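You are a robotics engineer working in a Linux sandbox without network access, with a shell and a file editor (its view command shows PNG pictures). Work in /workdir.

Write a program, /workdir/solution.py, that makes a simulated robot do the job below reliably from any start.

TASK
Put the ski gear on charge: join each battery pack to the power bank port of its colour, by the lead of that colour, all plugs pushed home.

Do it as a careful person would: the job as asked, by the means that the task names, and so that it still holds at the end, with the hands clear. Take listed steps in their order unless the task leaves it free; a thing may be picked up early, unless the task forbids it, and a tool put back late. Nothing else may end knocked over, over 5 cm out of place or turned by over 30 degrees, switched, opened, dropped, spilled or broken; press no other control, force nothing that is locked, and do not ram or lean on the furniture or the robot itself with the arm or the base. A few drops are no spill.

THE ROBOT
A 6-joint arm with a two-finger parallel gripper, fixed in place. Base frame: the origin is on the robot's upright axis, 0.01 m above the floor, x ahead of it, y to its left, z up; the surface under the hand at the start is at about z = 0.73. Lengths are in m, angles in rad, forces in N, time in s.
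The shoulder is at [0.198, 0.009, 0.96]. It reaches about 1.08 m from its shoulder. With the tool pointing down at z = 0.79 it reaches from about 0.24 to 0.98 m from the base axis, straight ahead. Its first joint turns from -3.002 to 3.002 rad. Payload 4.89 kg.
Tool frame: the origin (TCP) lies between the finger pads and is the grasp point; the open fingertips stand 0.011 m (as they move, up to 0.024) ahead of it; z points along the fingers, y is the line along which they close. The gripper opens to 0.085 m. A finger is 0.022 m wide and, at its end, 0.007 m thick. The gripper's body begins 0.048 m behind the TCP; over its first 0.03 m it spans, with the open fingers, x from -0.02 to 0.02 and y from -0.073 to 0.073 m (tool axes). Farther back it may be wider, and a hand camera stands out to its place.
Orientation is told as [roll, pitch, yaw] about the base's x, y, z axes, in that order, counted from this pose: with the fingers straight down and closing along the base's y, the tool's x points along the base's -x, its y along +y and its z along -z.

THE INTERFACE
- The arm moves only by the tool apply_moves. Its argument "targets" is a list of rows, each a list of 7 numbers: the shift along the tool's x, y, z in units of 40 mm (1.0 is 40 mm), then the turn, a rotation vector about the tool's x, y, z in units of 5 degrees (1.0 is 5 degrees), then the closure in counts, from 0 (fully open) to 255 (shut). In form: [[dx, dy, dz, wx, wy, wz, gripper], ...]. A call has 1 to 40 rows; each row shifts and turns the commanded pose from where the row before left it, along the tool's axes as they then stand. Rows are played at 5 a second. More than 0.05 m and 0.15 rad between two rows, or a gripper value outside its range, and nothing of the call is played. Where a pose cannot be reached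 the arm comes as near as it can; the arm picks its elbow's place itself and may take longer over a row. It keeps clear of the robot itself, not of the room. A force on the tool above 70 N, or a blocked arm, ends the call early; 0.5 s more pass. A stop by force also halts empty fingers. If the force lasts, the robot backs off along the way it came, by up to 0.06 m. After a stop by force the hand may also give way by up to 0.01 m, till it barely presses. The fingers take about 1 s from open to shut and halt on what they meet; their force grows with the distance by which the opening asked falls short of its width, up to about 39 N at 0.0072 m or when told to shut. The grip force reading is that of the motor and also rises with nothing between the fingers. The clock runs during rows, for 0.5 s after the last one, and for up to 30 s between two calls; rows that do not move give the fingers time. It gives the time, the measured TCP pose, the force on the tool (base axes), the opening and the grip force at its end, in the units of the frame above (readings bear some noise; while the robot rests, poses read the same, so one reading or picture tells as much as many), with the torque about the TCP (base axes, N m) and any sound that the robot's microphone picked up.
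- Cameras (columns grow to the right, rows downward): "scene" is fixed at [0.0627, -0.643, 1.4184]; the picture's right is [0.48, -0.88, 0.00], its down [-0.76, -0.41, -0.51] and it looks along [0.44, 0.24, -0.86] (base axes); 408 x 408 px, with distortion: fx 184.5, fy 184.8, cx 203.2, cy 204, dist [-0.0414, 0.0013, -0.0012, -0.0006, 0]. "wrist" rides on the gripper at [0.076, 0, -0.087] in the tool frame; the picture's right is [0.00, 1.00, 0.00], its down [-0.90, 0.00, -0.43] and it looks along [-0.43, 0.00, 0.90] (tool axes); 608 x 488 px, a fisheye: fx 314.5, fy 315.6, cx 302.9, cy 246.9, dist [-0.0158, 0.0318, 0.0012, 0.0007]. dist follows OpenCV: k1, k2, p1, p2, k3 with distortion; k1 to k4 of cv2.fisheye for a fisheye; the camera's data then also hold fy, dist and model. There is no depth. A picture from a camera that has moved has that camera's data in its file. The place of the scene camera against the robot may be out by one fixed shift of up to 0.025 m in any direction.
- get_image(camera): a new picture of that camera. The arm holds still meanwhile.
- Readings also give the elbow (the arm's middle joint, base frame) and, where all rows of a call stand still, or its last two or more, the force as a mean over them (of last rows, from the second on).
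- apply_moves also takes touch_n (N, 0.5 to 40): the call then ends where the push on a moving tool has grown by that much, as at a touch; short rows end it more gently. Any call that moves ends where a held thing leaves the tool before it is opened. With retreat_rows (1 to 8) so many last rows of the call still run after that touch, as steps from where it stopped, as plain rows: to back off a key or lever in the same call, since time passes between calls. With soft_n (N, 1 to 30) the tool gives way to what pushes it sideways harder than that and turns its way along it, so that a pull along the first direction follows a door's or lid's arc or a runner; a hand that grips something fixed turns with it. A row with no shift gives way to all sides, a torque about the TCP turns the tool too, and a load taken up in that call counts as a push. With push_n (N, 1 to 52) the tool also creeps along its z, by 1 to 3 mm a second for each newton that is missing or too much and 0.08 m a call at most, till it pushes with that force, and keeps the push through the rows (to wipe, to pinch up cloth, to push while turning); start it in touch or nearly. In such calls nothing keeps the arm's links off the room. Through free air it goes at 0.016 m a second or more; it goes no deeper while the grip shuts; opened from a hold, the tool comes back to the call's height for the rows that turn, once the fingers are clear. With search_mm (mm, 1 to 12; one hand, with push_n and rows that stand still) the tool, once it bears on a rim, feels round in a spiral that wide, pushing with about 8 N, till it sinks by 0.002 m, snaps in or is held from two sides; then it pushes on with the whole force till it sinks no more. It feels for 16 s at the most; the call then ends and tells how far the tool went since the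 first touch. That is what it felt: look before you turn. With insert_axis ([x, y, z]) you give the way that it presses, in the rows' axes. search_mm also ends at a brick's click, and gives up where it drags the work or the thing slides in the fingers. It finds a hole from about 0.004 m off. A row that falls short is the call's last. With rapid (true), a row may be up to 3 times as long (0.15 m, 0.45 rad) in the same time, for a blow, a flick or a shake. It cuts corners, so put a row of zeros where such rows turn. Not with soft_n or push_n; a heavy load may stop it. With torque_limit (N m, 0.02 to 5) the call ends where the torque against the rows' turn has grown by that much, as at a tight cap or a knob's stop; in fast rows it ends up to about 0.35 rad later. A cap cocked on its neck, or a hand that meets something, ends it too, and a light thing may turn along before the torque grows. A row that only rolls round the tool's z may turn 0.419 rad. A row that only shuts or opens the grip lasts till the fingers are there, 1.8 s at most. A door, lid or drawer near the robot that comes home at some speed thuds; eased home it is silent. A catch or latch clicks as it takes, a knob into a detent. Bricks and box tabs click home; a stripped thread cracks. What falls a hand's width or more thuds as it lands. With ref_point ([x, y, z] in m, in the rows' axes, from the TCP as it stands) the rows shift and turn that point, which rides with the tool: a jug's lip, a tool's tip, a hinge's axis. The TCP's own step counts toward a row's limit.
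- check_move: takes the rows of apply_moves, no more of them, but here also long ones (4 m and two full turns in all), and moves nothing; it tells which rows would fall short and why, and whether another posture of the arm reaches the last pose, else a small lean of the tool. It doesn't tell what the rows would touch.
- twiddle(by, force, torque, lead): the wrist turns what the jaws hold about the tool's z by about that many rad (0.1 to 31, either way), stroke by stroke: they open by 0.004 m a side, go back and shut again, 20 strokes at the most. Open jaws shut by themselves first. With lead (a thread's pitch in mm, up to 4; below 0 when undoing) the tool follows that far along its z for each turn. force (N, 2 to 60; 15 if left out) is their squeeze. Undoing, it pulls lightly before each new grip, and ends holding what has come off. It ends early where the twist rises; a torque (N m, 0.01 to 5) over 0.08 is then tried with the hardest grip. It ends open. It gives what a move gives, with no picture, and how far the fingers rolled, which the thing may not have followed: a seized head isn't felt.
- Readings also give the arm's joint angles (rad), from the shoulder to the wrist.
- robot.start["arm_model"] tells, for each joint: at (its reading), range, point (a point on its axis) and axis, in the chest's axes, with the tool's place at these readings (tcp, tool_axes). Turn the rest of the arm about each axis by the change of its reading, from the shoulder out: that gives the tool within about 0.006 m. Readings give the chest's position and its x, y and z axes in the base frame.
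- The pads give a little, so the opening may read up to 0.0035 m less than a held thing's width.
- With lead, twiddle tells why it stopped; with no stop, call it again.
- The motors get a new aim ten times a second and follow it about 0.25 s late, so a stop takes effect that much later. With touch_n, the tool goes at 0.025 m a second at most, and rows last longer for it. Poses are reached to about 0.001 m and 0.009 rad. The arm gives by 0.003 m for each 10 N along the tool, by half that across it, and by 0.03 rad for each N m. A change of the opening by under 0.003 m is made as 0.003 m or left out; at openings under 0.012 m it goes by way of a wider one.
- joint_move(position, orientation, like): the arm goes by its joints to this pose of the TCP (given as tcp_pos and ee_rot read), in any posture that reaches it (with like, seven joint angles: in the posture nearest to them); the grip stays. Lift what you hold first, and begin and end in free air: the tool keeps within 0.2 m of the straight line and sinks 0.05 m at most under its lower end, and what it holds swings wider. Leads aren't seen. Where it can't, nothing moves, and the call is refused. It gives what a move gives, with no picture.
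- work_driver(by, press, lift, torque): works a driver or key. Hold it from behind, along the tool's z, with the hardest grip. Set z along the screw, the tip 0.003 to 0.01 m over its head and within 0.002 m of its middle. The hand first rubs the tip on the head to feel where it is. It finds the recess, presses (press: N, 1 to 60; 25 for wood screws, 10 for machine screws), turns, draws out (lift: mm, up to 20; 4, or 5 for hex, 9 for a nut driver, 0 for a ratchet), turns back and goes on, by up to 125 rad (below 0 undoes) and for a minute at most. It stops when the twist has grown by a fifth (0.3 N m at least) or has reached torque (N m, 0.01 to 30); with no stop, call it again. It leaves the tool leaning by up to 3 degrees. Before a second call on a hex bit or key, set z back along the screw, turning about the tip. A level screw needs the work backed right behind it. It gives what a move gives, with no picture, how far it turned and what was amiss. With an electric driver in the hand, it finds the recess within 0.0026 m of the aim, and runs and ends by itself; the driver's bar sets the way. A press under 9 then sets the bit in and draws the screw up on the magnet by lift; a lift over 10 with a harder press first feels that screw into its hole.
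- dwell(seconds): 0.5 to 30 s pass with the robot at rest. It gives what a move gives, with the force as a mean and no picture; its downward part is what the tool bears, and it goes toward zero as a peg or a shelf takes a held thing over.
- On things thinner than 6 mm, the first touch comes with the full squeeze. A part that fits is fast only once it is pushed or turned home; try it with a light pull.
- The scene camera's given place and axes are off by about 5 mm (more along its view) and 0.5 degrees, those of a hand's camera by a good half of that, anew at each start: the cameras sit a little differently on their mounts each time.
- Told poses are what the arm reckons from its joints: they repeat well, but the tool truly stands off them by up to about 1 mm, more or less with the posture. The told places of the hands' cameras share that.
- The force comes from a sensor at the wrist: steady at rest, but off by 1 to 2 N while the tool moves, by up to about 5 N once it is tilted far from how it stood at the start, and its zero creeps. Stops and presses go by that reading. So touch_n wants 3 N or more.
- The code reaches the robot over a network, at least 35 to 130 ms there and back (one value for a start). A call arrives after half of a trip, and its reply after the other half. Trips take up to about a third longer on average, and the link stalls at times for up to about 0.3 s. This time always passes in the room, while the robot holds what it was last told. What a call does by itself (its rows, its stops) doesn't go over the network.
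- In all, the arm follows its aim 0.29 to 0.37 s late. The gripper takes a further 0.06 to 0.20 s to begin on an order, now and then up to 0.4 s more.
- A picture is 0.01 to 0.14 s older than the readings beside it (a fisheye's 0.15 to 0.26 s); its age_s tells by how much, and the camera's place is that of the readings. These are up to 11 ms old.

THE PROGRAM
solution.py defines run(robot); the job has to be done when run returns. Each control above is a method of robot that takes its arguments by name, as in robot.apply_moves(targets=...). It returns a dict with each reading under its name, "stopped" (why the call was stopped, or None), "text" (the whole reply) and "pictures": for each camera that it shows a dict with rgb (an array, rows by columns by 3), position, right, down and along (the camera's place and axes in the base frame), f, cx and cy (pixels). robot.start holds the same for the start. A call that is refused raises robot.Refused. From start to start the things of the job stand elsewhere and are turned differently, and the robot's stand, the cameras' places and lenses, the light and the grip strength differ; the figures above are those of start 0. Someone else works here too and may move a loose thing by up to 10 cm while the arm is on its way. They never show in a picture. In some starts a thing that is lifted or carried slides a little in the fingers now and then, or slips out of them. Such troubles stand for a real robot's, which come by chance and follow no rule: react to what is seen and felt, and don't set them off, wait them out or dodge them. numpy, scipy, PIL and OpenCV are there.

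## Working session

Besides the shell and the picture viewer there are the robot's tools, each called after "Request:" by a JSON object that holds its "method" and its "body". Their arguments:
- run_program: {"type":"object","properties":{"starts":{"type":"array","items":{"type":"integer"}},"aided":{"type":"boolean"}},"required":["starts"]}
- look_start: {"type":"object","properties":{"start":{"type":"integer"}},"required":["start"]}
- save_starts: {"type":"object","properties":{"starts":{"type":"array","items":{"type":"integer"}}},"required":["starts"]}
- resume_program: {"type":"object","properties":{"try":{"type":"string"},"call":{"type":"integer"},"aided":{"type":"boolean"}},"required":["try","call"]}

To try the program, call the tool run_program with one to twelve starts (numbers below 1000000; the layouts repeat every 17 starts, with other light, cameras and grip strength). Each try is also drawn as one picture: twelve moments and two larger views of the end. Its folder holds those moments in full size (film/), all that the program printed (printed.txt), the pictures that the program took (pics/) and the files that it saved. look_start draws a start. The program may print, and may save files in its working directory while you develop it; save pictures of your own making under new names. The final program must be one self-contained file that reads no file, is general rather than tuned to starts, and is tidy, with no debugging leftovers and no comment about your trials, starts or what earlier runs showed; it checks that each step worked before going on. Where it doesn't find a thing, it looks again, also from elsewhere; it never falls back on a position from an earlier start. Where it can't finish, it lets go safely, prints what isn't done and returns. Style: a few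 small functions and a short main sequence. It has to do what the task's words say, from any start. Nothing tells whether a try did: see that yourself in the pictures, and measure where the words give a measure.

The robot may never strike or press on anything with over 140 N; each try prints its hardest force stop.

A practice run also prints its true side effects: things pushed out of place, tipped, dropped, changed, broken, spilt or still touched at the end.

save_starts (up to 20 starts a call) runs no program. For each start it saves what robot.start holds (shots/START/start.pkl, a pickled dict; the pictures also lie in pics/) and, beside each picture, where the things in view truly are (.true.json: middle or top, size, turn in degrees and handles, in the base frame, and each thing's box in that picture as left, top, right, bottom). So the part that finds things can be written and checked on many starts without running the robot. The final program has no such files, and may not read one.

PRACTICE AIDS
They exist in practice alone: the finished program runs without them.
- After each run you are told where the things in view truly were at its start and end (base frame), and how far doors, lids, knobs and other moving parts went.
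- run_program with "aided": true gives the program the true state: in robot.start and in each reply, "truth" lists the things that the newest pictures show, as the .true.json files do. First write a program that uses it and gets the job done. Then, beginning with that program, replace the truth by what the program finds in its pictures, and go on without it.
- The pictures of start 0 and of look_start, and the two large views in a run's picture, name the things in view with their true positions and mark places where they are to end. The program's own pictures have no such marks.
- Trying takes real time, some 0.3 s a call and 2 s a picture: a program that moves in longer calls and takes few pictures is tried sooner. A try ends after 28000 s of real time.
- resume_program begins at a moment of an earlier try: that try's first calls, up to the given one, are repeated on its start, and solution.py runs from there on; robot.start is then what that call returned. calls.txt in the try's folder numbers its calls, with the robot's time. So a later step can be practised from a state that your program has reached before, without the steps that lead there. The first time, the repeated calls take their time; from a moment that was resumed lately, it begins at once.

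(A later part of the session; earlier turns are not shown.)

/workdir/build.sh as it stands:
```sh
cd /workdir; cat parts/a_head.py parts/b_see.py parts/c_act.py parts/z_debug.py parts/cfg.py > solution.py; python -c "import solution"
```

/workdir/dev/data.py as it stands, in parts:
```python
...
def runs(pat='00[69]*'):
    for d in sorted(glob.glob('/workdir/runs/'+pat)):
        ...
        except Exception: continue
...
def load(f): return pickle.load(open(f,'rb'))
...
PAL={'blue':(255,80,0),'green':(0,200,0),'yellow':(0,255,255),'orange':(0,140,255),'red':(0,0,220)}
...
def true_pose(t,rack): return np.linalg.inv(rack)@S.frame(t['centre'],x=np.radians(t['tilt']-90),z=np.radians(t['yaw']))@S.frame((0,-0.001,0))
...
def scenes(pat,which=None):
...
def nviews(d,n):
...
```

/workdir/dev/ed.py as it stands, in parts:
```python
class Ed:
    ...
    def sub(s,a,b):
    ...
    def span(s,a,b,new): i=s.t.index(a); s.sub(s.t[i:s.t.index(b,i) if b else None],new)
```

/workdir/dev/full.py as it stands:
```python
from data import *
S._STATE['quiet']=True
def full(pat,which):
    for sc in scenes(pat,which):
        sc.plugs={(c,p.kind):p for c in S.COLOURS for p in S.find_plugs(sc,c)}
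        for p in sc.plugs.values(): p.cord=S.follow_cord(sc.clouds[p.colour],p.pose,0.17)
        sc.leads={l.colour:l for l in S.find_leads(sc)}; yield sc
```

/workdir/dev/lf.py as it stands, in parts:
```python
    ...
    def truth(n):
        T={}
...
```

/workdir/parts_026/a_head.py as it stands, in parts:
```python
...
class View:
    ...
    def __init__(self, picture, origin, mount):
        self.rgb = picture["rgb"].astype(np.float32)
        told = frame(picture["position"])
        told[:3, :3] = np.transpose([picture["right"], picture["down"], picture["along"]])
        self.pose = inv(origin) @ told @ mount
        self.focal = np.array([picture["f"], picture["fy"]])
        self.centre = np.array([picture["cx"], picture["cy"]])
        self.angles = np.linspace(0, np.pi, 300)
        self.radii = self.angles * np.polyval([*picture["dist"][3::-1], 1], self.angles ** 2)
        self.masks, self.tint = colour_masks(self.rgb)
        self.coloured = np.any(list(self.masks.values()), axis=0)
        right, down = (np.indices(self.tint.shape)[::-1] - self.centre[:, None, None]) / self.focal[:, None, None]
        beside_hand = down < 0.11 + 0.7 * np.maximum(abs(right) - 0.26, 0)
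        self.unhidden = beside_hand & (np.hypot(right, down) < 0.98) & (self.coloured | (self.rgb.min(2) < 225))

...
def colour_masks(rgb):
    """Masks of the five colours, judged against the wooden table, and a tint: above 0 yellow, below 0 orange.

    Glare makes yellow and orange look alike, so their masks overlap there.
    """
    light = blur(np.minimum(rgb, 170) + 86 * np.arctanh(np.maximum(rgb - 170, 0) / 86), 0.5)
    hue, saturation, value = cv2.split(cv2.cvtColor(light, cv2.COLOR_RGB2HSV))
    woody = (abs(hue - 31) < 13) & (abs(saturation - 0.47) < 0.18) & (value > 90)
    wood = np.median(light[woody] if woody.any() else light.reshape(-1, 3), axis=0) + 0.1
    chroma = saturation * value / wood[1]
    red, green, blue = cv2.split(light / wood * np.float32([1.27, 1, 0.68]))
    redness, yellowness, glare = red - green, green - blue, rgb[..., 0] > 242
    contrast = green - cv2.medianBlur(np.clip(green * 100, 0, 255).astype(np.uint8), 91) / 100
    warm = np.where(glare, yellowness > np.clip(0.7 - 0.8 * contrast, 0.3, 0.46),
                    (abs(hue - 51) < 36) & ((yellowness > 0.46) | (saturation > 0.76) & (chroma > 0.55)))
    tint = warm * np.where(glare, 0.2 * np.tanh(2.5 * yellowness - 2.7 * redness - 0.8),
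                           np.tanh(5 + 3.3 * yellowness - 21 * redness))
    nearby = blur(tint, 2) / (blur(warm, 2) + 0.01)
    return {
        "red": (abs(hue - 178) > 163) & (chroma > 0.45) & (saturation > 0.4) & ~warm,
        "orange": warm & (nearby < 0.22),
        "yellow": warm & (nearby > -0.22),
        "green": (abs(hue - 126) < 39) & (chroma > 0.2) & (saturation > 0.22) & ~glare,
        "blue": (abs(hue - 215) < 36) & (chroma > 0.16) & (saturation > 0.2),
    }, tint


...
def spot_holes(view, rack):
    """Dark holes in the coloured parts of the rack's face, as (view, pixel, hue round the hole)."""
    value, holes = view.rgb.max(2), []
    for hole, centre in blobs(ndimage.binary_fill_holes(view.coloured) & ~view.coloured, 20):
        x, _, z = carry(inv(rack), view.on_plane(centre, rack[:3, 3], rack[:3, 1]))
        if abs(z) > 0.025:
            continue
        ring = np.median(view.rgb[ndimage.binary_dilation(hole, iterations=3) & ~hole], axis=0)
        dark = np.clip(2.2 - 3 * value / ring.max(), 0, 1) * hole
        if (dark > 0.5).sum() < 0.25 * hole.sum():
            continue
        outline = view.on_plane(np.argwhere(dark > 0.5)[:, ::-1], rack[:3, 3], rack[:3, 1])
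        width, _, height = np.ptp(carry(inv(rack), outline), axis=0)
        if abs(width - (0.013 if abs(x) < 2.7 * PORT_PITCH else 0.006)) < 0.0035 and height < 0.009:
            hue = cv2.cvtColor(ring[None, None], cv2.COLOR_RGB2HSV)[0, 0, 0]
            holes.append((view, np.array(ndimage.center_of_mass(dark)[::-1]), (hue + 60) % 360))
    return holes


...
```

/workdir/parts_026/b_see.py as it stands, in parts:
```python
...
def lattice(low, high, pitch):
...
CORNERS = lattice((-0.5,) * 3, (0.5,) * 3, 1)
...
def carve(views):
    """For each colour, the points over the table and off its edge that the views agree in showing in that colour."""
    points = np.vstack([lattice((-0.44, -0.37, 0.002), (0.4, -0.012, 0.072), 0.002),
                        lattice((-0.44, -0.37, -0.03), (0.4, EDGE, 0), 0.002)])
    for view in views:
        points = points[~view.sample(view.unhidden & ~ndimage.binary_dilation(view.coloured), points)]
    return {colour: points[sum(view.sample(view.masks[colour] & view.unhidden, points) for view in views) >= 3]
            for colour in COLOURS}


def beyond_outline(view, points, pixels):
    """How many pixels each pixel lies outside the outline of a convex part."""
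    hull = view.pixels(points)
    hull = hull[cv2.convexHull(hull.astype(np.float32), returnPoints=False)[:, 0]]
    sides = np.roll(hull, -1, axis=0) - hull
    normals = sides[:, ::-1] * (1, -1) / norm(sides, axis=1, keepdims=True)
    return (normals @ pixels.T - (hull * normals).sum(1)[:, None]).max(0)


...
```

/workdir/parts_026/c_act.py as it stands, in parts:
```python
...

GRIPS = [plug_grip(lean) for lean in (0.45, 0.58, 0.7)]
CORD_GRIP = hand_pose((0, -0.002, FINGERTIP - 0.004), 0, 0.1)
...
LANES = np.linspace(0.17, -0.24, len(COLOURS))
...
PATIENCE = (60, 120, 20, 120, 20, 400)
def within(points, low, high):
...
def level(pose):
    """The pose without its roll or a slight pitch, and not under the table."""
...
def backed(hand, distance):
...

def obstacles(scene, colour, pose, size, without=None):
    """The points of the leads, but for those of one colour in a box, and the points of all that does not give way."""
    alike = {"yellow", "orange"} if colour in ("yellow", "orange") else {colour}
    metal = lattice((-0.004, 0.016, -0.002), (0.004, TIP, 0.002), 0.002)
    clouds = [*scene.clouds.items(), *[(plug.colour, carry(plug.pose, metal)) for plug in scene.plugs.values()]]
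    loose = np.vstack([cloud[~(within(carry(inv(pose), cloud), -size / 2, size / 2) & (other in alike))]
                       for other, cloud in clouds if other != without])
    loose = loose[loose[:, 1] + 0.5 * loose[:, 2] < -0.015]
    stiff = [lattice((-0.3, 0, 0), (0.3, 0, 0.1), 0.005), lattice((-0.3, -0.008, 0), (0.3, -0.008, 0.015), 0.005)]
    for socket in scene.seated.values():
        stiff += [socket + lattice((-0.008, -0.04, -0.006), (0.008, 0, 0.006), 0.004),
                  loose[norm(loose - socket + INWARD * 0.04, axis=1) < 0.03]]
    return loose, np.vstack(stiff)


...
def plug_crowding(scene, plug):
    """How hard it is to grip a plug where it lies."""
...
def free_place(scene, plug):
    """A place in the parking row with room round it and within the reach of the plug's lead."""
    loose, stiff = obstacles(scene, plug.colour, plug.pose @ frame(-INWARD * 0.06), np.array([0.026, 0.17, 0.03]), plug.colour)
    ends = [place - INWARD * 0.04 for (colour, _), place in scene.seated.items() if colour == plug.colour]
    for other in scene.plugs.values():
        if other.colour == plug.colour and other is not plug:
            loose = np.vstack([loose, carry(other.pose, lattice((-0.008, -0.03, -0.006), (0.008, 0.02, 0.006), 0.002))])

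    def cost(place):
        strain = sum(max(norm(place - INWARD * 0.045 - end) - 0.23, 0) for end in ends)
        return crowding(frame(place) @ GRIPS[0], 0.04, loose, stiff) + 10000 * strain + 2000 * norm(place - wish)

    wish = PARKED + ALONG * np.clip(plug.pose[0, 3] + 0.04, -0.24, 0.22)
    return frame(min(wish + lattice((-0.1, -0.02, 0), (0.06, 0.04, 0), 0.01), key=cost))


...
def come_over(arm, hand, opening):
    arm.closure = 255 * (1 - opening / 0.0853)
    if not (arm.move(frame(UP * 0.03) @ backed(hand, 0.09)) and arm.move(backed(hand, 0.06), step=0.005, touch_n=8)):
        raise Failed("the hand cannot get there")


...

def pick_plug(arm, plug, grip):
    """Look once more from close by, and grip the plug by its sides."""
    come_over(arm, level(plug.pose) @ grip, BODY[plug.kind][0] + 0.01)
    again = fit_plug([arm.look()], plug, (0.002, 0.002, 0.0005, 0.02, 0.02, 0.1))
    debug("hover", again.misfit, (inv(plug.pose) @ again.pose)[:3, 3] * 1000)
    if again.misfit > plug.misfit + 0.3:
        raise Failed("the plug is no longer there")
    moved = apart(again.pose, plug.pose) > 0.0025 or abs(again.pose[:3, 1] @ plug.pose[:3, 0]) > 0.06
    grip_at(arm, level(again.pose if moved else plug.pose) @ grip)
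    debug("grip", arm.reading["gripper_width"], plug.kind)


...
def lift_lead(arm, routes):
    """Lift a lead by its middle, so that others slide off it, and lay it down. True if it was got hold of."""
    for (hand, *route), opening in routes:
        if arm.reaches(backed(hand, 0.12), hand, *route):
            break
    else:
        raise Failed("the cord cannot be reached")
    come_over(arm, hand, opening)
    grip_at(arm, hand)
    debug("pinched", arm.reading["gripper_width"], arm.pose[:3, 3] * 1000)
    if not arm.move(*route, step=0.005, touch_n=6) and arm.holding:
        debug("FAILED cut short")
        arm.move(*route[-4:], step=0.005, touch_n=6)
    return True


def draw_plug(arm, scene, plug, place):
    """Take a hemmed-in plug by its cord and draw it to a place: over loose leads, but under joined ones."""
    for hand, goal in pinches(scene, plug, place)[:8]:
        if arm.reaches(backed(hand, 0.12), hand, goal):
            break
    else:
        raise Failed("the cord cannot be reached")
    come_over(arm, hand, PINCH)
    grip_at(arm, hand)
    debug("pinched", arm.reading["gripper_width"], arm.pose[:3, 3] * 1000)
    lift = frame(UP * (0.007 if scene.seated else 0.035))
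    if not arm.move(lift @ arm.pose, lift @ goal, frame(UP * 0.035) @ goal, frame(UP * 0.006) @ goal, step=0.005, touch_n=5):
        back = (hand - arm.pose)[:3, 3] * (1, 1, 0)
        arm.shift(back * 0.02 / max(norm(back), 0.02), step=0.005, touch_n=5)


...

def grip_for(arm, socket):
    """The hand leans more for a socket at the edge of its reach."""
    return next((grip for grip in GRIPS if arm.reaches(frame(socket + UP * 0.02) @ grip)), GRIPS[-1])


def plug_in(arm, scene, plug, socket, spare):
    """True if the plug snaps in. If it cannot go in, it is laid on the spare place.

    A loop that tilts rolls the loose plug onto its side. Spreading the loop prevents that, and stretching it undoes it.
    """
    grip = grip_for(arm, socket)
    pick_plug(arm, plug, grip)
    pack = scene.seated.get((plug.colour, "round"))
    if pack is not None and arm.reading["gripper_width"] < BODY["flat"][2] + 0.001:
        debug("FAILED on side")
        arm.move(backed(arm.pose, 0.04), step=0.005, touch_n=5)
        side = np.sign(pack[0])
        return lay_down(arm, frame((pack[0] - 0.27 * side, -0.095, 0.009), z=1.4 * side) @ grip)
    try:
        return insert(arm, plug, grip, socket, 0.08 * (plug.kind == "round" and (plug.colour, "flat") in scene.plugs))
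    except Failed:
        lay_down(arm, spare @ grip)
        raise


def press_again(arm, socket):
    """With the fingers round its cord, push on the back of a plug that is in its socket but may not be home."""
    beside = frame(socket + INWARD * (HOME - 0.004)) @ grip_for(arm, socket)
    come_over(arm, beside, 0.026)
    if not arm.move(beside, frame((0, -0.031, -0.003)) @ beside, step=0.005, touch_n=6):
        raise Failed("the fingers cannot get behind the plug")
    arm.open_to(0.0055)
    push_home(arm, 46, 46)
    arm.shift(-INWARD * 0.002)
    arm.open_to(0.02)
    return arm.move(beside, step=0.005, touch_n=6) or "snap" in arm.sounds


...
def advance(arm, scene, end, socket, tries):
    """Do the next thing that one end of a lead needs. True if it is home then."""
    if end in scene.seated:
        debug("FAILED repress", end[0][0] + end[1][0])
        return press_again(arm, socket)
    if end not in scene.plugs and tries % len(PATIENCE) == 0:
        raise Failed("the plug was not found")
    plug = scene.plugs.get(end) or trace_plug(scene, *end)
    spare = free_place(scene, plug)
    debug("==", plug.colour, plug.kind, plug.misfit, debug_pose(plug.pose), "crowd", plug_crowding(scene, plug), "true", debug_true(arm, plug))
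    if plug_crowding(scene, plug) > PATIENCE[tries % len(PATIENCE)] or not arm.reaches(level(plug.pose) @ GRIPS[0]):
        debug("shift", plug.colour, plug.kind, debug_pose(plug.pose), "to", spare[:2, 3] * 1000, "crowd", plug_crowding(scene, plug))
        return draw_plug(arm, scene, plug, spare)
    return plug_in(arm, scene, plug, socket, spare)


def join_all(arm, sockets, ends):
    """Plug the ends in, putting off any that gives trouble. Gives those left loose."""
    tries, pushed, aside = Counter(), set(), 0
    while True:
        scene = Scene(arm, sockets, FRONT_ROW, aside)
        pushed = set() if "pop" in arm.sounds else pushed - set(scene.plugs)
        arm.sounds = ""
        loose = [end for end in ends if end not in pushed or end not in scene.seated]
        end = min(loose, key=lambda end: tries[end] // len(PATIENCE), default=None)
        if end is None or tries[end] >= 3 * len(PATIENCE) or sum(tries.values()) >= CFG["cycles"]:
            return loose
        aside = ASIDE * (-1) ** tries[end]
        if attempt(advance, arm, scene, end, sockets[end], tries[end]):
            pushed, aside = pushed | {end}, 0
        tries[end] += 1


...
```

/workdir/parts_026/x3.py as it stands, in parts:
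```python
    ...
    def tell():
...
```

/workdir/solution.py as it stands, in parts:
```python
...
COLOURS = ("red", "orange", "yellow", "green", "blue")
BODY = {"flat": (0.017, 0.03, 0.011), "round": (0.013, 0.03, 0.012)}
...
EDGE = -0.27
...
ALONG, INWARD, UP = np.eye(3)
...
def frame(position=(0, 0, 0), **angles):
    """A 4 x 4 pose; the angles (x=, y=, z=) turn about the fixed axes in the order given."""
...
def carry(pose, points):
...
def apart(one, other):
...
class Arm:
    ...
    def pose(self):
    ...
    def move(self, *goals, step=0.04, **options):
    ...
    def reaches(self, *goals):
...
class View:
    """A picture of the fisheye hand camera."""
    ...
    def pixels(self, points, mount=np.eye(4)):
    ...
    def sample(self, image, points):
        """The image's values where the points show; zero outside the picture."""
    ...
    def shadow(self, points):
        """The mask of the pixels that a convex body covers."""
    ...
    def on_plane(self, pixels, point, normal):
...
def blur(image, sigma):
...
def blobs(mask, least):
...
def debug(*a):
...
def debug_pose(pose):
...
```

View /workdir/dev/a.png

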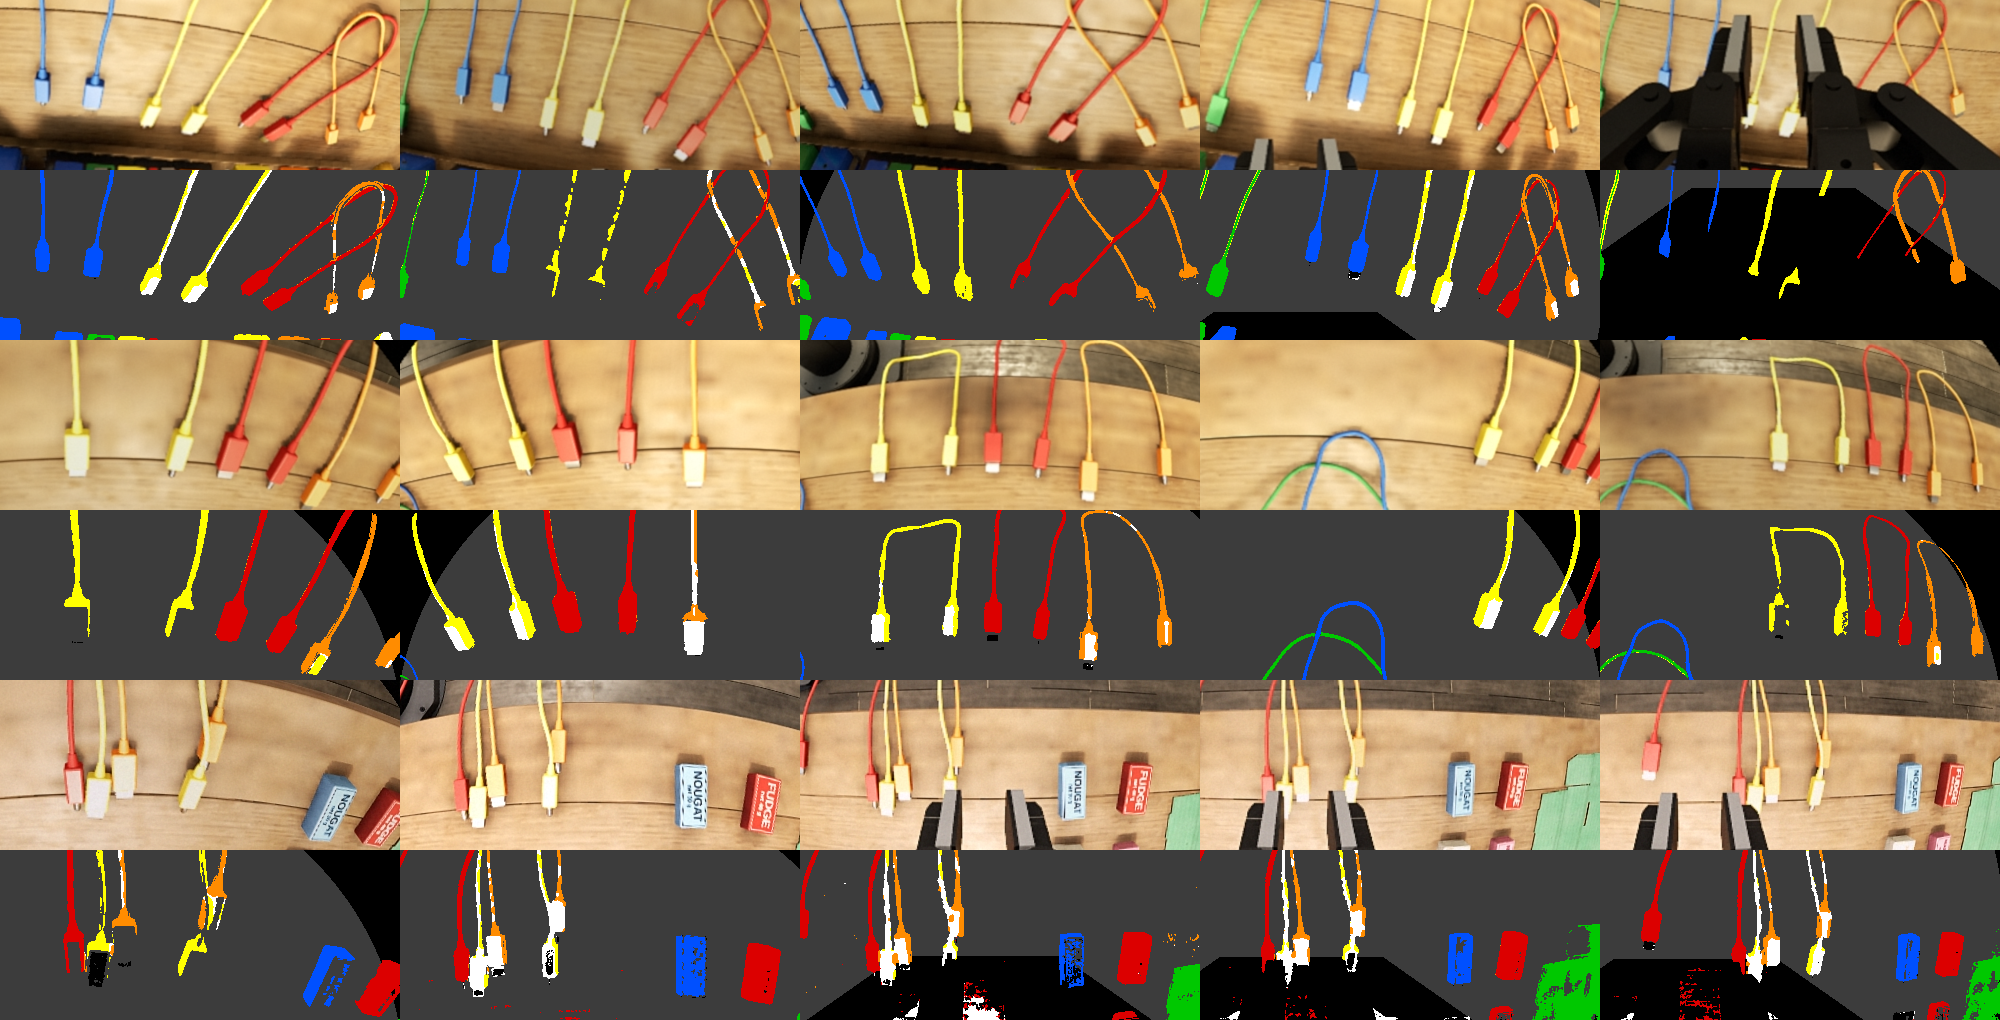

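```bash
cd /workdir/dev && cat > t1.py <<'E'
from full import *
from solution import *
for run,n in (('026_start44',74),('026_start44',929),('026_start39',378),('025_start10',425),('026_start38',297),('026_start45',256)):
  for sc in scenes(run,[n]):
    t=sc.truth['yellow','round']; print(run,n)
    for v in sorted(sc.views,key=lambda v:apart(v.pose,t))[:5]:
        def at(p):
            c=v.pixels(p).round().astype(int)
            return v.rgb[c[1]-1:c[1]+2,c[0]-1:c[0]+2].mean((0,1)).astype(int) if 1<c[0]<606 and 1<c[1]<486 else None
        b=blur(v.rgb,1).reshape(-1,3)
        print('  top',np.percentile(b,99.9,axis=0).astype(int),b.max(0).astype(int),*[f'{c[0]}{at(sc.truth[c,"flat"][:3,3]+UP*.005)}' for c in('yellow','orange','red')],'wood',at(t[:3,3]*(1,1,0)+(0.02,0.03,0)))
E
python t1.py; ls -la col.pkl; cat colfit.py | head -40
```

```text
026_start44 74
  top [254 253 246] [254 254 253] y[254 254 217] o[255 233 144] r[254 129  96] wood [124  88  51]
  top [219 215 209] [225 219 215] y[215 215 179] o[218 197 123] r[216 135 105] wood [113  76  42]
  top [241 233 220] [250 237 233] y[234 234 163] o[237 219 152] r[234 176 143] wood [114  88  47]
  top [254 254 252] [255 254 254] y[254 254 203] o[254 235 142] r[254 104  76] wood [144 100  57]
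  top [236 234 224] [244 236 232] y[234 234 220] o[236 212 128] r[55 47 34] wood [29 22 13]
026_start44 929
  top [239 235 216] [244 240 224] y[233 233 212] o[234 211 129] r[236 130  98] wood [212 183 131]
  top [254 254 249] [254 254 254] y[254 254 204] o[254 254 232] r[254 143 109] wood [234 193 126]
  top [254 252 242] [254 254 250] y[253 252 191] o[254 230 143] r[254 105  80] wood [225 186 120]
  top [254 254 243] [254 254 248] y[255 255 201] oNone r[254  97  71] wood [234 194 127]
  top [237 234 222] [243 236 228] y[235 235 179] o[236 212 127] r[236  88  65] wood [207 170 109]
026_start39 378
  top [243 232 230] [249 240 241] y[235 229 229] o[233 227 210] r[236 130 114] wood [223 194 161]
  top [254 254 254] [255 254 254] y[254 254 231] o[254 246 187] r[255 124 108] wood [241 204 157]
  top [254 248 245] [254 254 253] y[254 248 228] o[254 244 197] r[254 129 112] wood [40 34 29]
  top [254 244 243] [254 253 253] y[198 184 165] o[253 242 203] r[253 136 119] wood [84 61 48]
  top [254 246 250] [254 254 254] y[253 245 225] o[250 236 187] r[254 156 139] wood [244 210 171]
025_start10 425
  top [254 254 254] [255 254 254] y[254 254 244] o[254 244 160] r[254 128  94] wood [246 215 159]
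  top [253 249 233] [254 251 240] y[245 243 193] o[252 250 206] r[241 120  89] wood [208 168 104]
  top [254 250 237] [254 253 243] y[252 250 198] o[253 235 159] r[250 150 119] wood [213 174 111]
  top [254 254 254] [254 254 254] y[254 254 234] o[253 254 168] r[48 41 31] wood [56 46 31]
  top [254 254 253] [255 254 254] y[254 254 225] o[255 254 195] r[255 215 179] wood [247 208 139]
026_start38 297
  top [247 248 239] [249 251 244] y[233 235 181] o[231 192  83] r[227  87  71] wood [183 155 113]
  top [254 254 245] [254 254 254] y[255 254 144] o[255 237 174] r[251 106  89] wood [182 140  91]
  top [233 229 230] [241 241 243] y[224 226 126] o[224 185  86] r[214  80  67] wood [160 125  82]
  top [238 239 231] [241 242 239] y[226 227 130] oNone r[216  65  52] wood [159 122  79]
  top [233 233 236] [241 236 238] y[228 229 128] o[226 184  76] r[218  72  59] wood [163 127  82]
026_start45 256
  top [254 254 253] [254 254 254] y[254 254 227] o[254 219 101] r[254 129 105] wood [219 201 156]
  top [253 253 247] [254 254 254] y[254 253 162] o[249 243 189] r[248 114  95] wood [193 159 108]
  top [232 238 238] [236 243 244] y[234 241 142] o[229 192  87] r[215  83  69] wood [172 140  93]
  top [249 253 251] [254 254 254] y[247 253 153] oNone r[243  83  68] wood [185 154 100]
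  top [254 254 253] [254 254 254] y[254 253 166] o[254 232 129] r[254  95  79] wood [194 157 103]
-rw-r--r-- 1 agent agent 10275892 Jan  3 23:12 col.pkl
import pickle,numpy as np,cv2
from scipy.optimize import minimize
np.set_printoptions(precision=3,suppress=True,linewidth=200)
A=pickle.load(open('col.pkl','rb'))
def lin(v,k=170): return np.where(v<k,v,k+(256-k)*np.arctanh(np.clip((v-k)/(256-k),0,1)))
X=[];Y=[];G=[];names=[]
for f,D in A:
    if len(D['wood'])<50 or f.endswith('04.pkl'): continue
    w=lin(np.median(D['wood'],0))
    for c,p in D.items():
        if c[0] not in 'yo': continue
        p=p[np.random.permutation(len(p))[:200]]
        X.append(np.c_[p/255,lin(p)/w,np.tile(w/255,(len(p),1))]); Y.append(np.full(len(p),1 if c[0]=='y' else -1)); G.append(np.full(len(p),len(names))); names.append((f[14:],c))
X=np.concatenate(X);Y=np.concatenate(Y);G=np.concatenate(G)
r,g,b,R,Gn,B,wr,wg,wb=X.T
for nm,F in {'raw':[r,g,b],'norm':[R,Gn,B],'both':[r,g,b,R,Gn,B],'raw+w':[r,g,b,wr,wg,wb],'rg,G':[r,g,Gn],'rg,G,B':[r,g,Gn,B],'r-g,G-B':[r-g,Gn-.68*B],'r,g,yel':[r,g,Gn-.68*B],'r,g,yel,w':[r,g,Gn-.68*B,wr/wg]}.items():
    F=np.c_[np.array(F).T,np.ones(len(Y))]
    f=lambda w:(np.logaddexp(0,-Y*(F@w)).mean(), -(F*(Y/(1+np.exp(np.clip(Y*(F@w),-50,50))))[:,None]).mean(0))
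    w=minimize(f,np.zeros(F.shape[1]),jac=True).x
    s=np.tanh(F@w/2)*Y; m=np.bincount(G,s)/np.bincount(G)
    print(nm,w,'err',(s<0).mean().round(4),'worst',np.sort(m)[:6],[names[i] for i in np.argsort(m)[:3]])
```

```bash
cd /workdir/dev && cat > e.py <<'E'
from ed import *
c=Ed('parts/c_act.py')
c.sub('(0.45, 0.58, 0.7)]','(0.45, 0.58, 0.7, 0.3, 0.15)]')
c.sub('''def obstacles(''','''def over(hand):
    return frame(UP * 0.03) @ backed(hand, 0.09)


def obstacles(''')
c.sub('arm.move(frame(UP * 0.03) @ backed(hand, 0.09))','arm.move(over(hand))')
c.sub('arm.reaches(backed(hand, 0.12), hand, *route)','arm.reaches(over(hand), hand, *route)')
c.sub('arm.reaches(backed(hand, 0.12), hand, goal)','arm.reaches(over(hand), hand, goal)')
c.span('def grip_for','def plug_in','''def grips_for(arm, socket):
    """The grips with which the arm gets to a socket; the hand has to lean more at the edge of its reach."""
    return [grip for grip in GRIPS if arm.reaches(frame(socket + UP * 0.02) @ grip)] or GRIPS[2::-1]


''')
c.sub('def plug_in(arm, scene, plug, socket, spare):','def plug_in(arm, scene, plug, grip, socket, spare):')
c.sub('''    grip = grip_for(arm, socket)
    pick_plug''','''    pick_plug''')
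c.sub('@ grip_for(arm, socket)','@ grips_for(arm, socket)[0]')
c.span('''    if plug_crowding(scene, plug) > PATIENCE''','def join_all','''    if plug_crowding(scene, plug) <= PATIENCE[tries % len(PATIENCE)]:
        for grip in grips_for(arm, socket):
            if arm.reaches(over(level(plug.pose) @ grip), level(plug.pose) @ grip):
                debug("lean", np.arccos(-grip[2, 2]))
                return plug_in(arm, scene, plug, grip, socket, spare)
    debug("shift", plug.colour, plug.kind, debug_pose(plug.pose), "to", spare[:2, 3] * 1000, "crowd", plug_crowding(scene, plug))
    return draw_plug(arm, scene, plug, spare)


''')
c.sub('plug.pose[0, 3] + 0.04, -0.24, 0.22)','plug.pose[0, 3] + 0.04, LANES[-1], LANES[0])')
b=Ed('parts/b_see.py')
b.span('''    points = np.vstack([lattice((-0.44''','def beyond_outline','''    bare, layers = [view.unhidden & ~ndimage.binary_dilation(view.coloured) for view in views], []
    for height in np.arange(-0.03, 0.073, 0.002):
        points = lattice((-0.44, -0.37, height), (0.4, -0.012 if height > 0.001 else EDGE, height), 0.002)
        for view, mask in zip(views, bare):
            points = points[~view.sample(mask, points)]
        layers.append({colour: points[sum(view.sample(view.masks[colour] & view.unhidden, points) for view in views) >= 3]
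                       for colour in COLOURS})
    return {colour: np.vstack([layer[colour] for layer in layers]) for colour in COLOURS}


''')
E
python e.py; cd ..; sh build.sh; cd dev; cat > px.py <<'E'
# cache of views with true plug outlines, for the colour masks
from data import *
from solution import *
import random; random.seed(0)
out=[]
for d,rack,sockets,mount,fs in runs(sys.argv[1]):
    ss=[int(s[-8:-4]) for s in sorted(glob.glob(d+'/s[0-9]*.pkl'))]
    pick=[f for n in ss[:11] for f in [f for f in fs if int(f[-8:-4])<=n][-nviews(d,n):]]
    for f in random.sample(pick,min(len(pick),60 if d.endswith(('t44','t39','t10')) else 20)):
        r=load(f); v=View(r['pic'],rack,mount); P=[]
        for t in r['truth'] or []:
            if t['name'].endswith('plug') and 'tilt' in t and 'yaw' in t:
                c,k=t['name'].split()[:2]; T=true_pose(t,rack)
                if T[1,3]>-0.03: continue
                m=v.shadow(carry(T,CORNERS*(np.array(BODY[k])-(0.004,0.008,0.003))))
                right, down = (np.argwhere(m)[:,::-1]-v.centre).T/v.focal[:,None]
                if m.sum()>50 and (down<0.11).all() and (np.hypot(right,down)<.98).all(): P.append((c,k,np.nonzero(m)))
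        g=np.indices(v.tint.shape)[::-1].transpose(1,2,0); q=v.on_plane(g,np.zeros(3),UP)
        table=within(q[...,:2],(-0.3,-0.26),(0.3,-0.05))&(g[...,1]<v.centre[1]+30)&(norm(g-v.centre,axis=2)<300)
        big=np.any([b for b,_ in blobs(v.coloured,60)]+[table&False],axis=0)
        for c,k,m in P: big[m]=True
        table&=~ndimage.binary_dilation(big,iterations=9)
        out.append((f[14:],r['pic'],P,np.packbits(table)))
pickle.dump(out,open(sys.argv[2],'wb')); print(len(out))
E
time python px.py '02[156]*' px1.pkl; cat > pe.py <<'E'
from data import *
from solution import *
from collections import defaultdict
R=defaultdict(lambda:defaultdict(list)); worst=[]; fps=[]
for fn in sys.argv[1:]:
  for f,pic,P,table in load(fn):
    v=View(pic,np.eye(4),np.eye(4)); run=f.split('/')[0][4:]
    t=np.unpackbits(table)[:488*608].reshape(488,608)>0
    R[run]['fp'].append(v.coloured[t].mean() if t.any() else 0); R[run]['unk'].append((~v.unhidden)[t].mean() if t.any() else 0); fps.append((R[run]['fp'][-1],f))
    for c,k,m in P:
        lost=(v.unhidden&~v.coloured)[m].mean(); R[run]['lost'].append(lost); R[run]['own'].append(v.masks[c][m].mean())
        if lost>.25:
            y,x=int(np.clip(m[0].mean(),40,448)),int(np.clip(m[1].mean(),40,568)); sl=np.s_[y-40:y+40,x-40:x+40]
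            mm=np.dstack([v.unhidden*60]*3).astype(np.uint8)
            for col in COLOURS: mm[v.masks[col]]=PAL[col]
            sel=(v.unhidden&~v.coloured)[m]
            worst.append((lost,f,c,np.median(v.rgb[m][sel],0).astype(int),np.median(v.rgb[sl].reshape(-1,3),0).astype(int),np.vstack([pic['rgb'][...,::-1][sl],mm[sl]])))
print(' | '.join(f"{r[5:]}: {(np.array(d['lost'])>.25).sum()}/{len(d['lost'])} fp{1e3*np.mean(d['fp']):.1f} u{1e3*np.mean(d['unk']):.0f}" for r,d in R.items()))
worst.sort(key=lambda w:-w[0]); print(len(worst),Counter(w[2] for w in worst),[(round(a,3),f) for a,f in sorted(fps)[-3:]])
W=worst[::max(1,len(worst)//24)][:24]
for w in W: print(f'{w[0]:.2f}',w[1][9:-4],w[2],w[3],w[4],end=' ; ')
ims=[w[5] for w in W]+[np.zeros((160,80,3),np.uint8)]*(24-len(W))
cv2.imwrite('a.png',cv2.resize(np.vstack([np.hstack(ims[:12]),np.hstack(ims[12:])]),None,fx=1.6,fy=1.6))
E
time python pe.py px1.pkl
```

```text
713
1: 0/123 fp0.0 u0 | 12: 1/219 fp1.1 u0 | 14: 0/93 fp0.0 u0 | 16: 0/116 fp0.0 u0 | 2: 0/101 fp0.6 u0 | 7: 0/107 fp5.2 u0 | 8: 1/85 fp1.3 u0 | 9: 0/106 fp6.2 u0 | 0: 0/89 fp0.1 u0 | 10: 0/306 fp0.7 u0 | 11: 0/137 fp0.5 u0 | 13: 0/104 fp1.5 u0 | 15: 0/95 fp0.3 u0 | 3: 0/100 fp0.5 u0 | 4: 0/82 fp8.7 u0 | 5: 1/128 fp0.0 u0 | 6: 0/127 fp0.0 u0 | 34: 2/109 fp0.4 u0 | 35: 2/66 fp0.0 u0 | 36: 2/81 fp0.1 u0 | 38: 2/124 fp0.9 u0 | 39: 58/355 fp4.4 u0 | 40: 0/110 fp3.5 u0 | 41: 0/120 fp2.4 u0 | 42: 0/109 fp5.1 u0 | 44: 45/297 fp1.3 u0 | 45: 0/125 fp0.0 u0 | 48: 0/63 fp5.1 u0 | 50: 1/101 fp0.0 u0
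115 Counter({'yellow': 48, 'orange': 34, 'green': 16, 'red': 13, 'blue': 4}) [(np.float64(0.039), '026_start39/v0240.pkl'), (np.float64(0.039), '025_start4/v0257.pkl'), (np.float64(0.042), '026_start39/v0022.pkl')]
0.95 39/v0356 orange [235 227 209] [218 187 151] ; 0.88 39/v0144 yellow [228 221 221] [219 193 163] ; 0.86 39/v0184 yellow [227 219 195] [204 168 125] ; 0.83 44/v0096 yellow [233 232 176] [197 160  99] ; 0.76 44/v0234 yellow [238 237 180] [202 164 101] ; 0.73 39/v0184 yellow [225 217 191] [198 160 114] ; 0.72 39/v0356 red [236 209 197] [228 198 167] ; 0.69 39/v0356 yellow [233 226 208] [212 179 138] ; 0.64 39/v0254 green [222 215 177] [233 204 171] ; 0.60 39/v0395 red [245 218 206] [233 201 171] ; 0.57 39/v0184 orange [222 203 145] [193 152 105] ; 0.55 39/v0146 orange [235 215 155] [206 162 112] ; 0.54 44/v0354 yellow [230 229 175] [196 160 100] ; 0.52 44/v0120 yellow [230 230 176] [197 159  97] ; 0.50 44/v0062 yellow [219 216 162] [168 135  79] ; 0.48 35/v0102 orange [229 210 159] [179 149 112] ; 0.47 39/v0142 orange [238 219 159] [208 167 119] ; 0.44 44/v0054 orange [219 198 124] [185 146  88] ; 0.44 44/v0036 yellow [235 233 181] [185 150  89] ; 0.43 34/v0022 red [66  5  2] [106  65  41] ; 0.41 39/v0070 blue [221 230 241] [231 205 178] ; 0.39 44/v0034 blue [219 229 242] [224 199 154] ; 0.37 39/v0146 orange [236 215 155] [205 162 112] ; 0.36 44/v0120 orange [228 206 129] [190 148  87] ; 
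real	1m0.746s
user	0m55.192s
sys	0m3.434s

real	0m29.920s
user	0m27.593s
sys	0m1.174s
```

```bash
cd /workdir/dev && cat > e.py <<'E'
from ed import *
a=Ed('parts/a_head.py')
a.sub('''        self.rgb = picture["rgb"].astype(np.float32)
''','''        self.rgb = picture["rgb"]
''')
a.sub('self.masks, self.tint = colour_masks(self.rgb)','self.masks, self.tint, washed_out = colour_masks(self.rgb)')
a.sub('(self.coloured | (self.rgb.min(2) < 225))','(self.coloured | ~washed_out)')
a.span('    """Masks of the five colours','    light = blur','''    """Masks of the five colours, judged against the wooden table; a tint; and where glare leaves no colour to tell.

    Glare also makes yellow and orange look alike, so their masks overlap there: the tint is above 0 for yellow.
    """
    rgb = np.minimum(rgb * np.float32(254 / max(np.percentile(blur(rgb[..., 0], 1), 99.9), 215)), 255)
''')
a.sub('''    contrast = green - cv2.medianBlur(np.clip(green * 100, 0, 255).astype(np.uint8), 91) / 100
''','''    contrast, sheen = [part - cv2.medianBlur(np.clip(part * 100, 0, 255).astype(np.uint8), 91) / 100 for part in (green, blue)]
''')
a.sub('    }, tint\n','    }, tint, (rgb.min(2) > 225) | glare & (sheen > 0.15)\n')
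a.sub('hue = cv2.cvtColor(ring[None, None], ','hue = cv2.cvtColor(np.float32([[ring]]), ')
a.sub('value, holes = view.rgb.max(2), []','value, holes = view.rgb.max(2).astype(float), []')
E
python e.py; cd ..; sh build.sh; cd dev; python pe.py px1.pkl
```

```text
1: 0/123 fp0.0 u0 | 12: 1/219 fp0.9 u1 | 14: 0/93 fp0.0 u0 | 16: 0/116 fp0.0 u2 | 2: 0/101 fp0.5 u8 | 7: 0/107 fp6.2 u6 | 8: 1/85 fp1.4 u0 | 9: 0/106 fp5.4 u12 | 0: 0/89 fp0.1 u2 | 10: 0/306 fp0.5 u12 | 11: 0/137 fp0.4 u4 | 13: 0/104 fp1.4 u4 | 15: 0/95 fp0.3 u0 | 3: 0/100 fp0.5 u0 | 4: 0/82 fp14.5 u0 | 5: 1/128 fp0.0 u0 | 6: 0/127 fp0.0 u0 | 34: 2/109 fp0.3 u4 | 35: 0/66 fp0.0 u0 | 36: 2/81 fp0.1 u1 | 38: 1/124 fp9.1 u0 | 39: 40/355 fp0.9 u6 | 40: 0/110 fp3.3 u2 | 41: 0/120 fp2.4 u0 | 42: 0/109 fp5.1 u0 | 44: 1/297 fp22.7 u2 | 45: 0/125 fp0.0 u0 | 48: 0/63 fp2.1 u19 | 50: 0/101 fp0.0 u0
49 Counter({'yellow': 16, 'green': 15, 'orange': 12, 'red': 4, 'blue': 2}) [(np.float64(0.177), '026_start44/v0306.pkl'), (np.float64(0.18), '026_start44/v0376.pkl'), (np.float64(0.264), '026_start44/v0048.pkl')]
0.71 39/v0030 green [233 233 217] [230 204 177] ; 0.64 39/v0358 orange [236 217 160] [201 155 107] ; 0.62 39/v0030 green [224 235 210] [226 198 167] ; 0.60 39/v0358 yellow [237 230 199] [211 170 122] ; 0.58 39/v0292 yellow [232 226 201] [209 174 131] ; 0.56 39/v0256 green [194 159 112] [221 184 136] ; 0.53 39/v0358 yellow [236 229 200] [204 164 114] ; 0.52 39/v0146 orange [235 215 155] [206 162 112] ; 0.51 39/v0254 green [222 206 175] [219 194 157] ; 0.48 39/v0395 orange [239 223 173] [214 177 133] ; 0.47 39/v0070 green [232 243 217] [235 206 173] ; 0.45 39/v0258 green [174 133  92] [234 194 144] ; 0.44 39/v0184 orange [222 203 146] [193 152 105] ; 0.43 34/v0022 red [66  5  2] [106  65  41] ; 0.41 39/v0292 yellow [230 223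 198] [207 170 122] ; 0.39 39/v0296 orange [238 221 166] [211 166 117] ; 0.38 39/v0362 yellow [239 231 196] [207 163 111] ; 0.35 39/v0106 orange [239 223 167] [216 176 127] ; 0.35 39/v0254 yellow [237 229 203] [213 175 126] ; 0.33 39/v0204 red [241 183 168] [226 186 154] ; 0.30 39/v0204 orange [238 221 167] [212 173 126] ; 0.28 36/v0293 yellow [219 221 166] [180 149 106] ; 0.28 39/v0356 yellow [231 225 208] [212 179 138] ; 0.27 38/v0380 green [121 132 115] [162 128  89] ; 
```

View /workdir/dev/a.png

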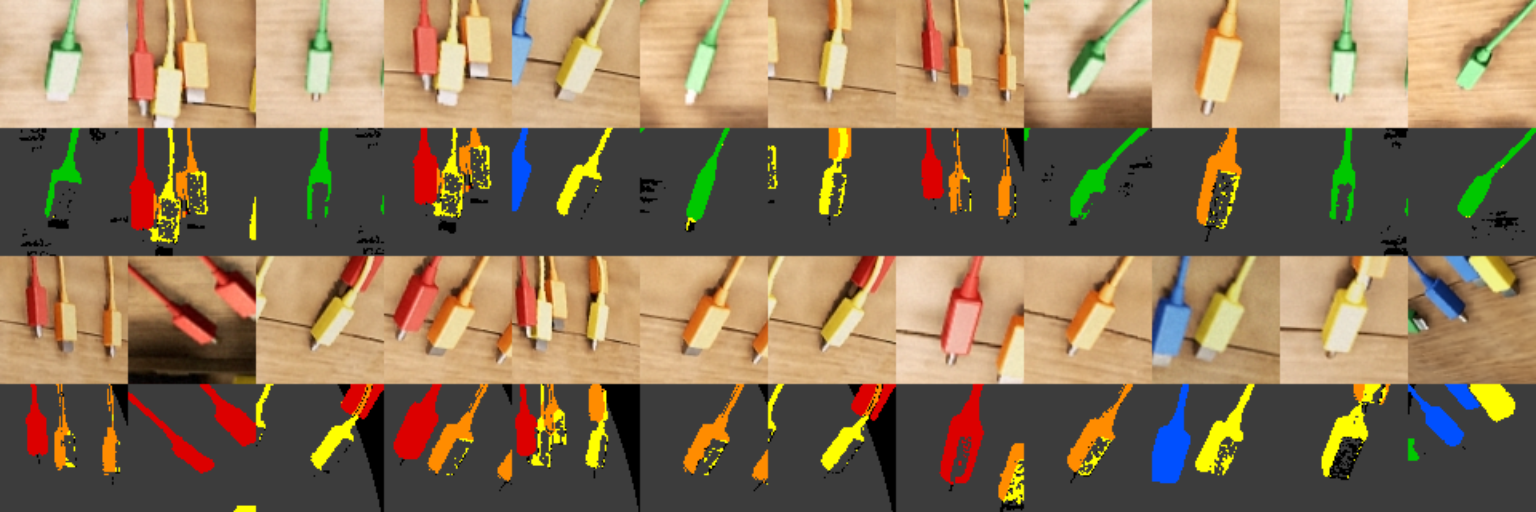

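```bash
cd /workdir/dev && cat > vm.py <<'E'
from data import *
from solution import *
ims=[]
for a in sys.argv[1:]:
    run,n=a.split(':'); pic=load(glob.glob(f'/workdir/runs/{run}/v{int(n):04d}.pkl')[0])['pic']; v=View(pic,np.eye(4),np.eye(4))
    m=np.dstack([v.unhidden*60]*3).astype(np.uint8)
    for col in COLOURS: m[v.masks[col]]=PAL[col]
    m[v.masks['yellow']&v.masks['orange']]=(255,255,255)
    r=pic['rgb'][...,0]
    print(a,[np.percentile(blur(r,s),[99,99.5,99.9,100]).round() for s in (1,3)])
    ims.append(cv2.resize(np.vstack([pic['rgb'][:360,:,::-1],m[:360]]),None,fx=.62,fy=.62,interpolation=cv2.INTER_AREA))
cv2.imwrite('a.png',np.hstack(ims))
E
python vm.py 026_start44:48 026_start44:306 025_start4:257 026_start39:358 026_start39:184
```

```text
026_start44:48 [array([222., 227., 233., 250.]), array([218., 222., 229., 232.])]
026_start44:306 [array([218., 224., 228., 244.]), array([213., 218., 223., 226.])]
025_start4:257 [array([249., 252., 254., 255.]), array([235., 245., 252., 253.])]
026_start39:358 [array([246., 248., 251., 253.]), array([243., 245., 250., 251.])]
026_start39:184 [array([234., 237., 239., 241.]), array([228., 235., 238., 239.])]
```

View /workdir/dev/a.png

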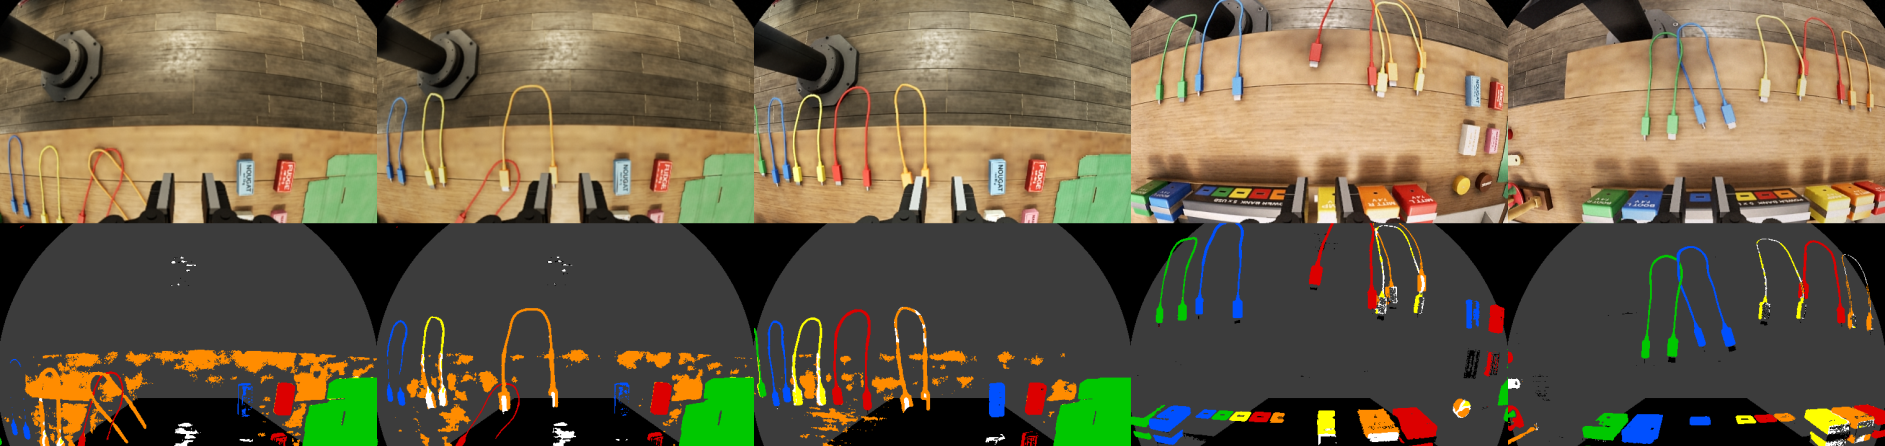

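```bash
cd /workdir/dev && cat > e.py <<'E'
from ed import *
a=Ed('parts/a_head.py')
a.sub('''    woody = (abs(hue - 31) < 13) & (abs(saturation - 0.47) < 0.18) & (value > 90)
    wood = np.median(light[woody] if woody.any() else light.reshape(-1, 3), axis=0) + 0.1
''','''    woody = np.vstack([light[(abs(hue - 31) < 13) & (abs(saturation - 0.47) < 0.18) & (value > 90)], (190, 150, 100)])
    wood = np.median(woody[woody[:, 0] > 0.65 * np.percentile(woody[:, 0], 85)], axis=0)
''')
a.sub('rgb[..., 0] > 242','rgb[..., 0] > 232')
a.sub('(rgb.min(2) > 225) | glare & (sheen > 0.15)','(rgb.min(2) > 225) | (sheen > 0.15) & (contrast > 0.15) & (green > 1.2)')
p=Ed('dev/pe.py')
p.sub("        if lost>.25:","        if c[0] in 'yo': R[run]['tint'].append(v.tint[m].mean()*(1 if c[0]=='y' else -1))\n        if lost>.25:")
p.sub(" u{1e3*np.mean(d['unk']):.0f}"," u{1e3*np.mean(d['unk']):.0f} t{np.percentile(d['tint'],5):.2f}")
p.sub("for w in W: print","for w in W[:0]: print")
E
python e.py; cd ..; sh build.sh; cd dev; python pe.py px1.pkl
```

```text
1: 0/123 fp0.0 u8 t0.18 | 12: 1/219 fp0.0 u5 t0.06 | 14: 0/93 fp0.0 u7 t0.04 | 16: 0/116 fp0.1 u7 t0.01 | 2: 0/101 fp0.1 u7 t-0.01 | 7: 0/107 fp0.8 u7 t0.11 | 8: 1/85 fp0.0 u10 t0.19 | 9: 0/106 fp0.4 u6 t-0.00 | 0: 0/89 fp0.0 u3 t-0.09 | 10: 1/306 fp0.1 u2 t-0.07 | 11: 0/137 fp0.0 u7 t-0.10 | 13: 0/104 fp0.0 u6 t-0.10 | 15: 0/95 fp0.0 u9 t0.12 | 3: 0/100 fp0.0 u15 t0.19 | 4: 0/82 fp0.0 u6 t0.12 | 5: 0/128 fp0.0 u11 t0.18 | 6: 0/127 fp0.0 u9 t0.16 | 34: 2/109 fp0.1 u7 t0.15 | 35: 0/66 fp0.0 u4 t0.15 | 36: 0/81 fp0.0 u3 t0.07 | 38: 0/124 fp0.0 u14 t0.15 | 39: 12/355 fp0.3 u1 t-0.03 | 40: 0/110 fp0.0 u6 t0.02 | 41: 0/120 fp0.1 u5 t0.14 | 42: 0/109 fp0.1 u5 t0.16 | 44: 2/297 fp0.3 u3 t0.11 | 45: 0/125 fp0.0 u9 t0.19 | 48: 0/63 fp0.3 u5 t-0.12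 | 50: 0/101 fp0.0 u2 t0.14
19 Counter({'green': 10, 'red': 9}) [(np.float64(0.004), '026_start39/v0022.pkl'), (np.float64(0.008), '021_start9/v0125.pkl'), (np.float64(0.009), '021_start7/v0270.pkl')]
```

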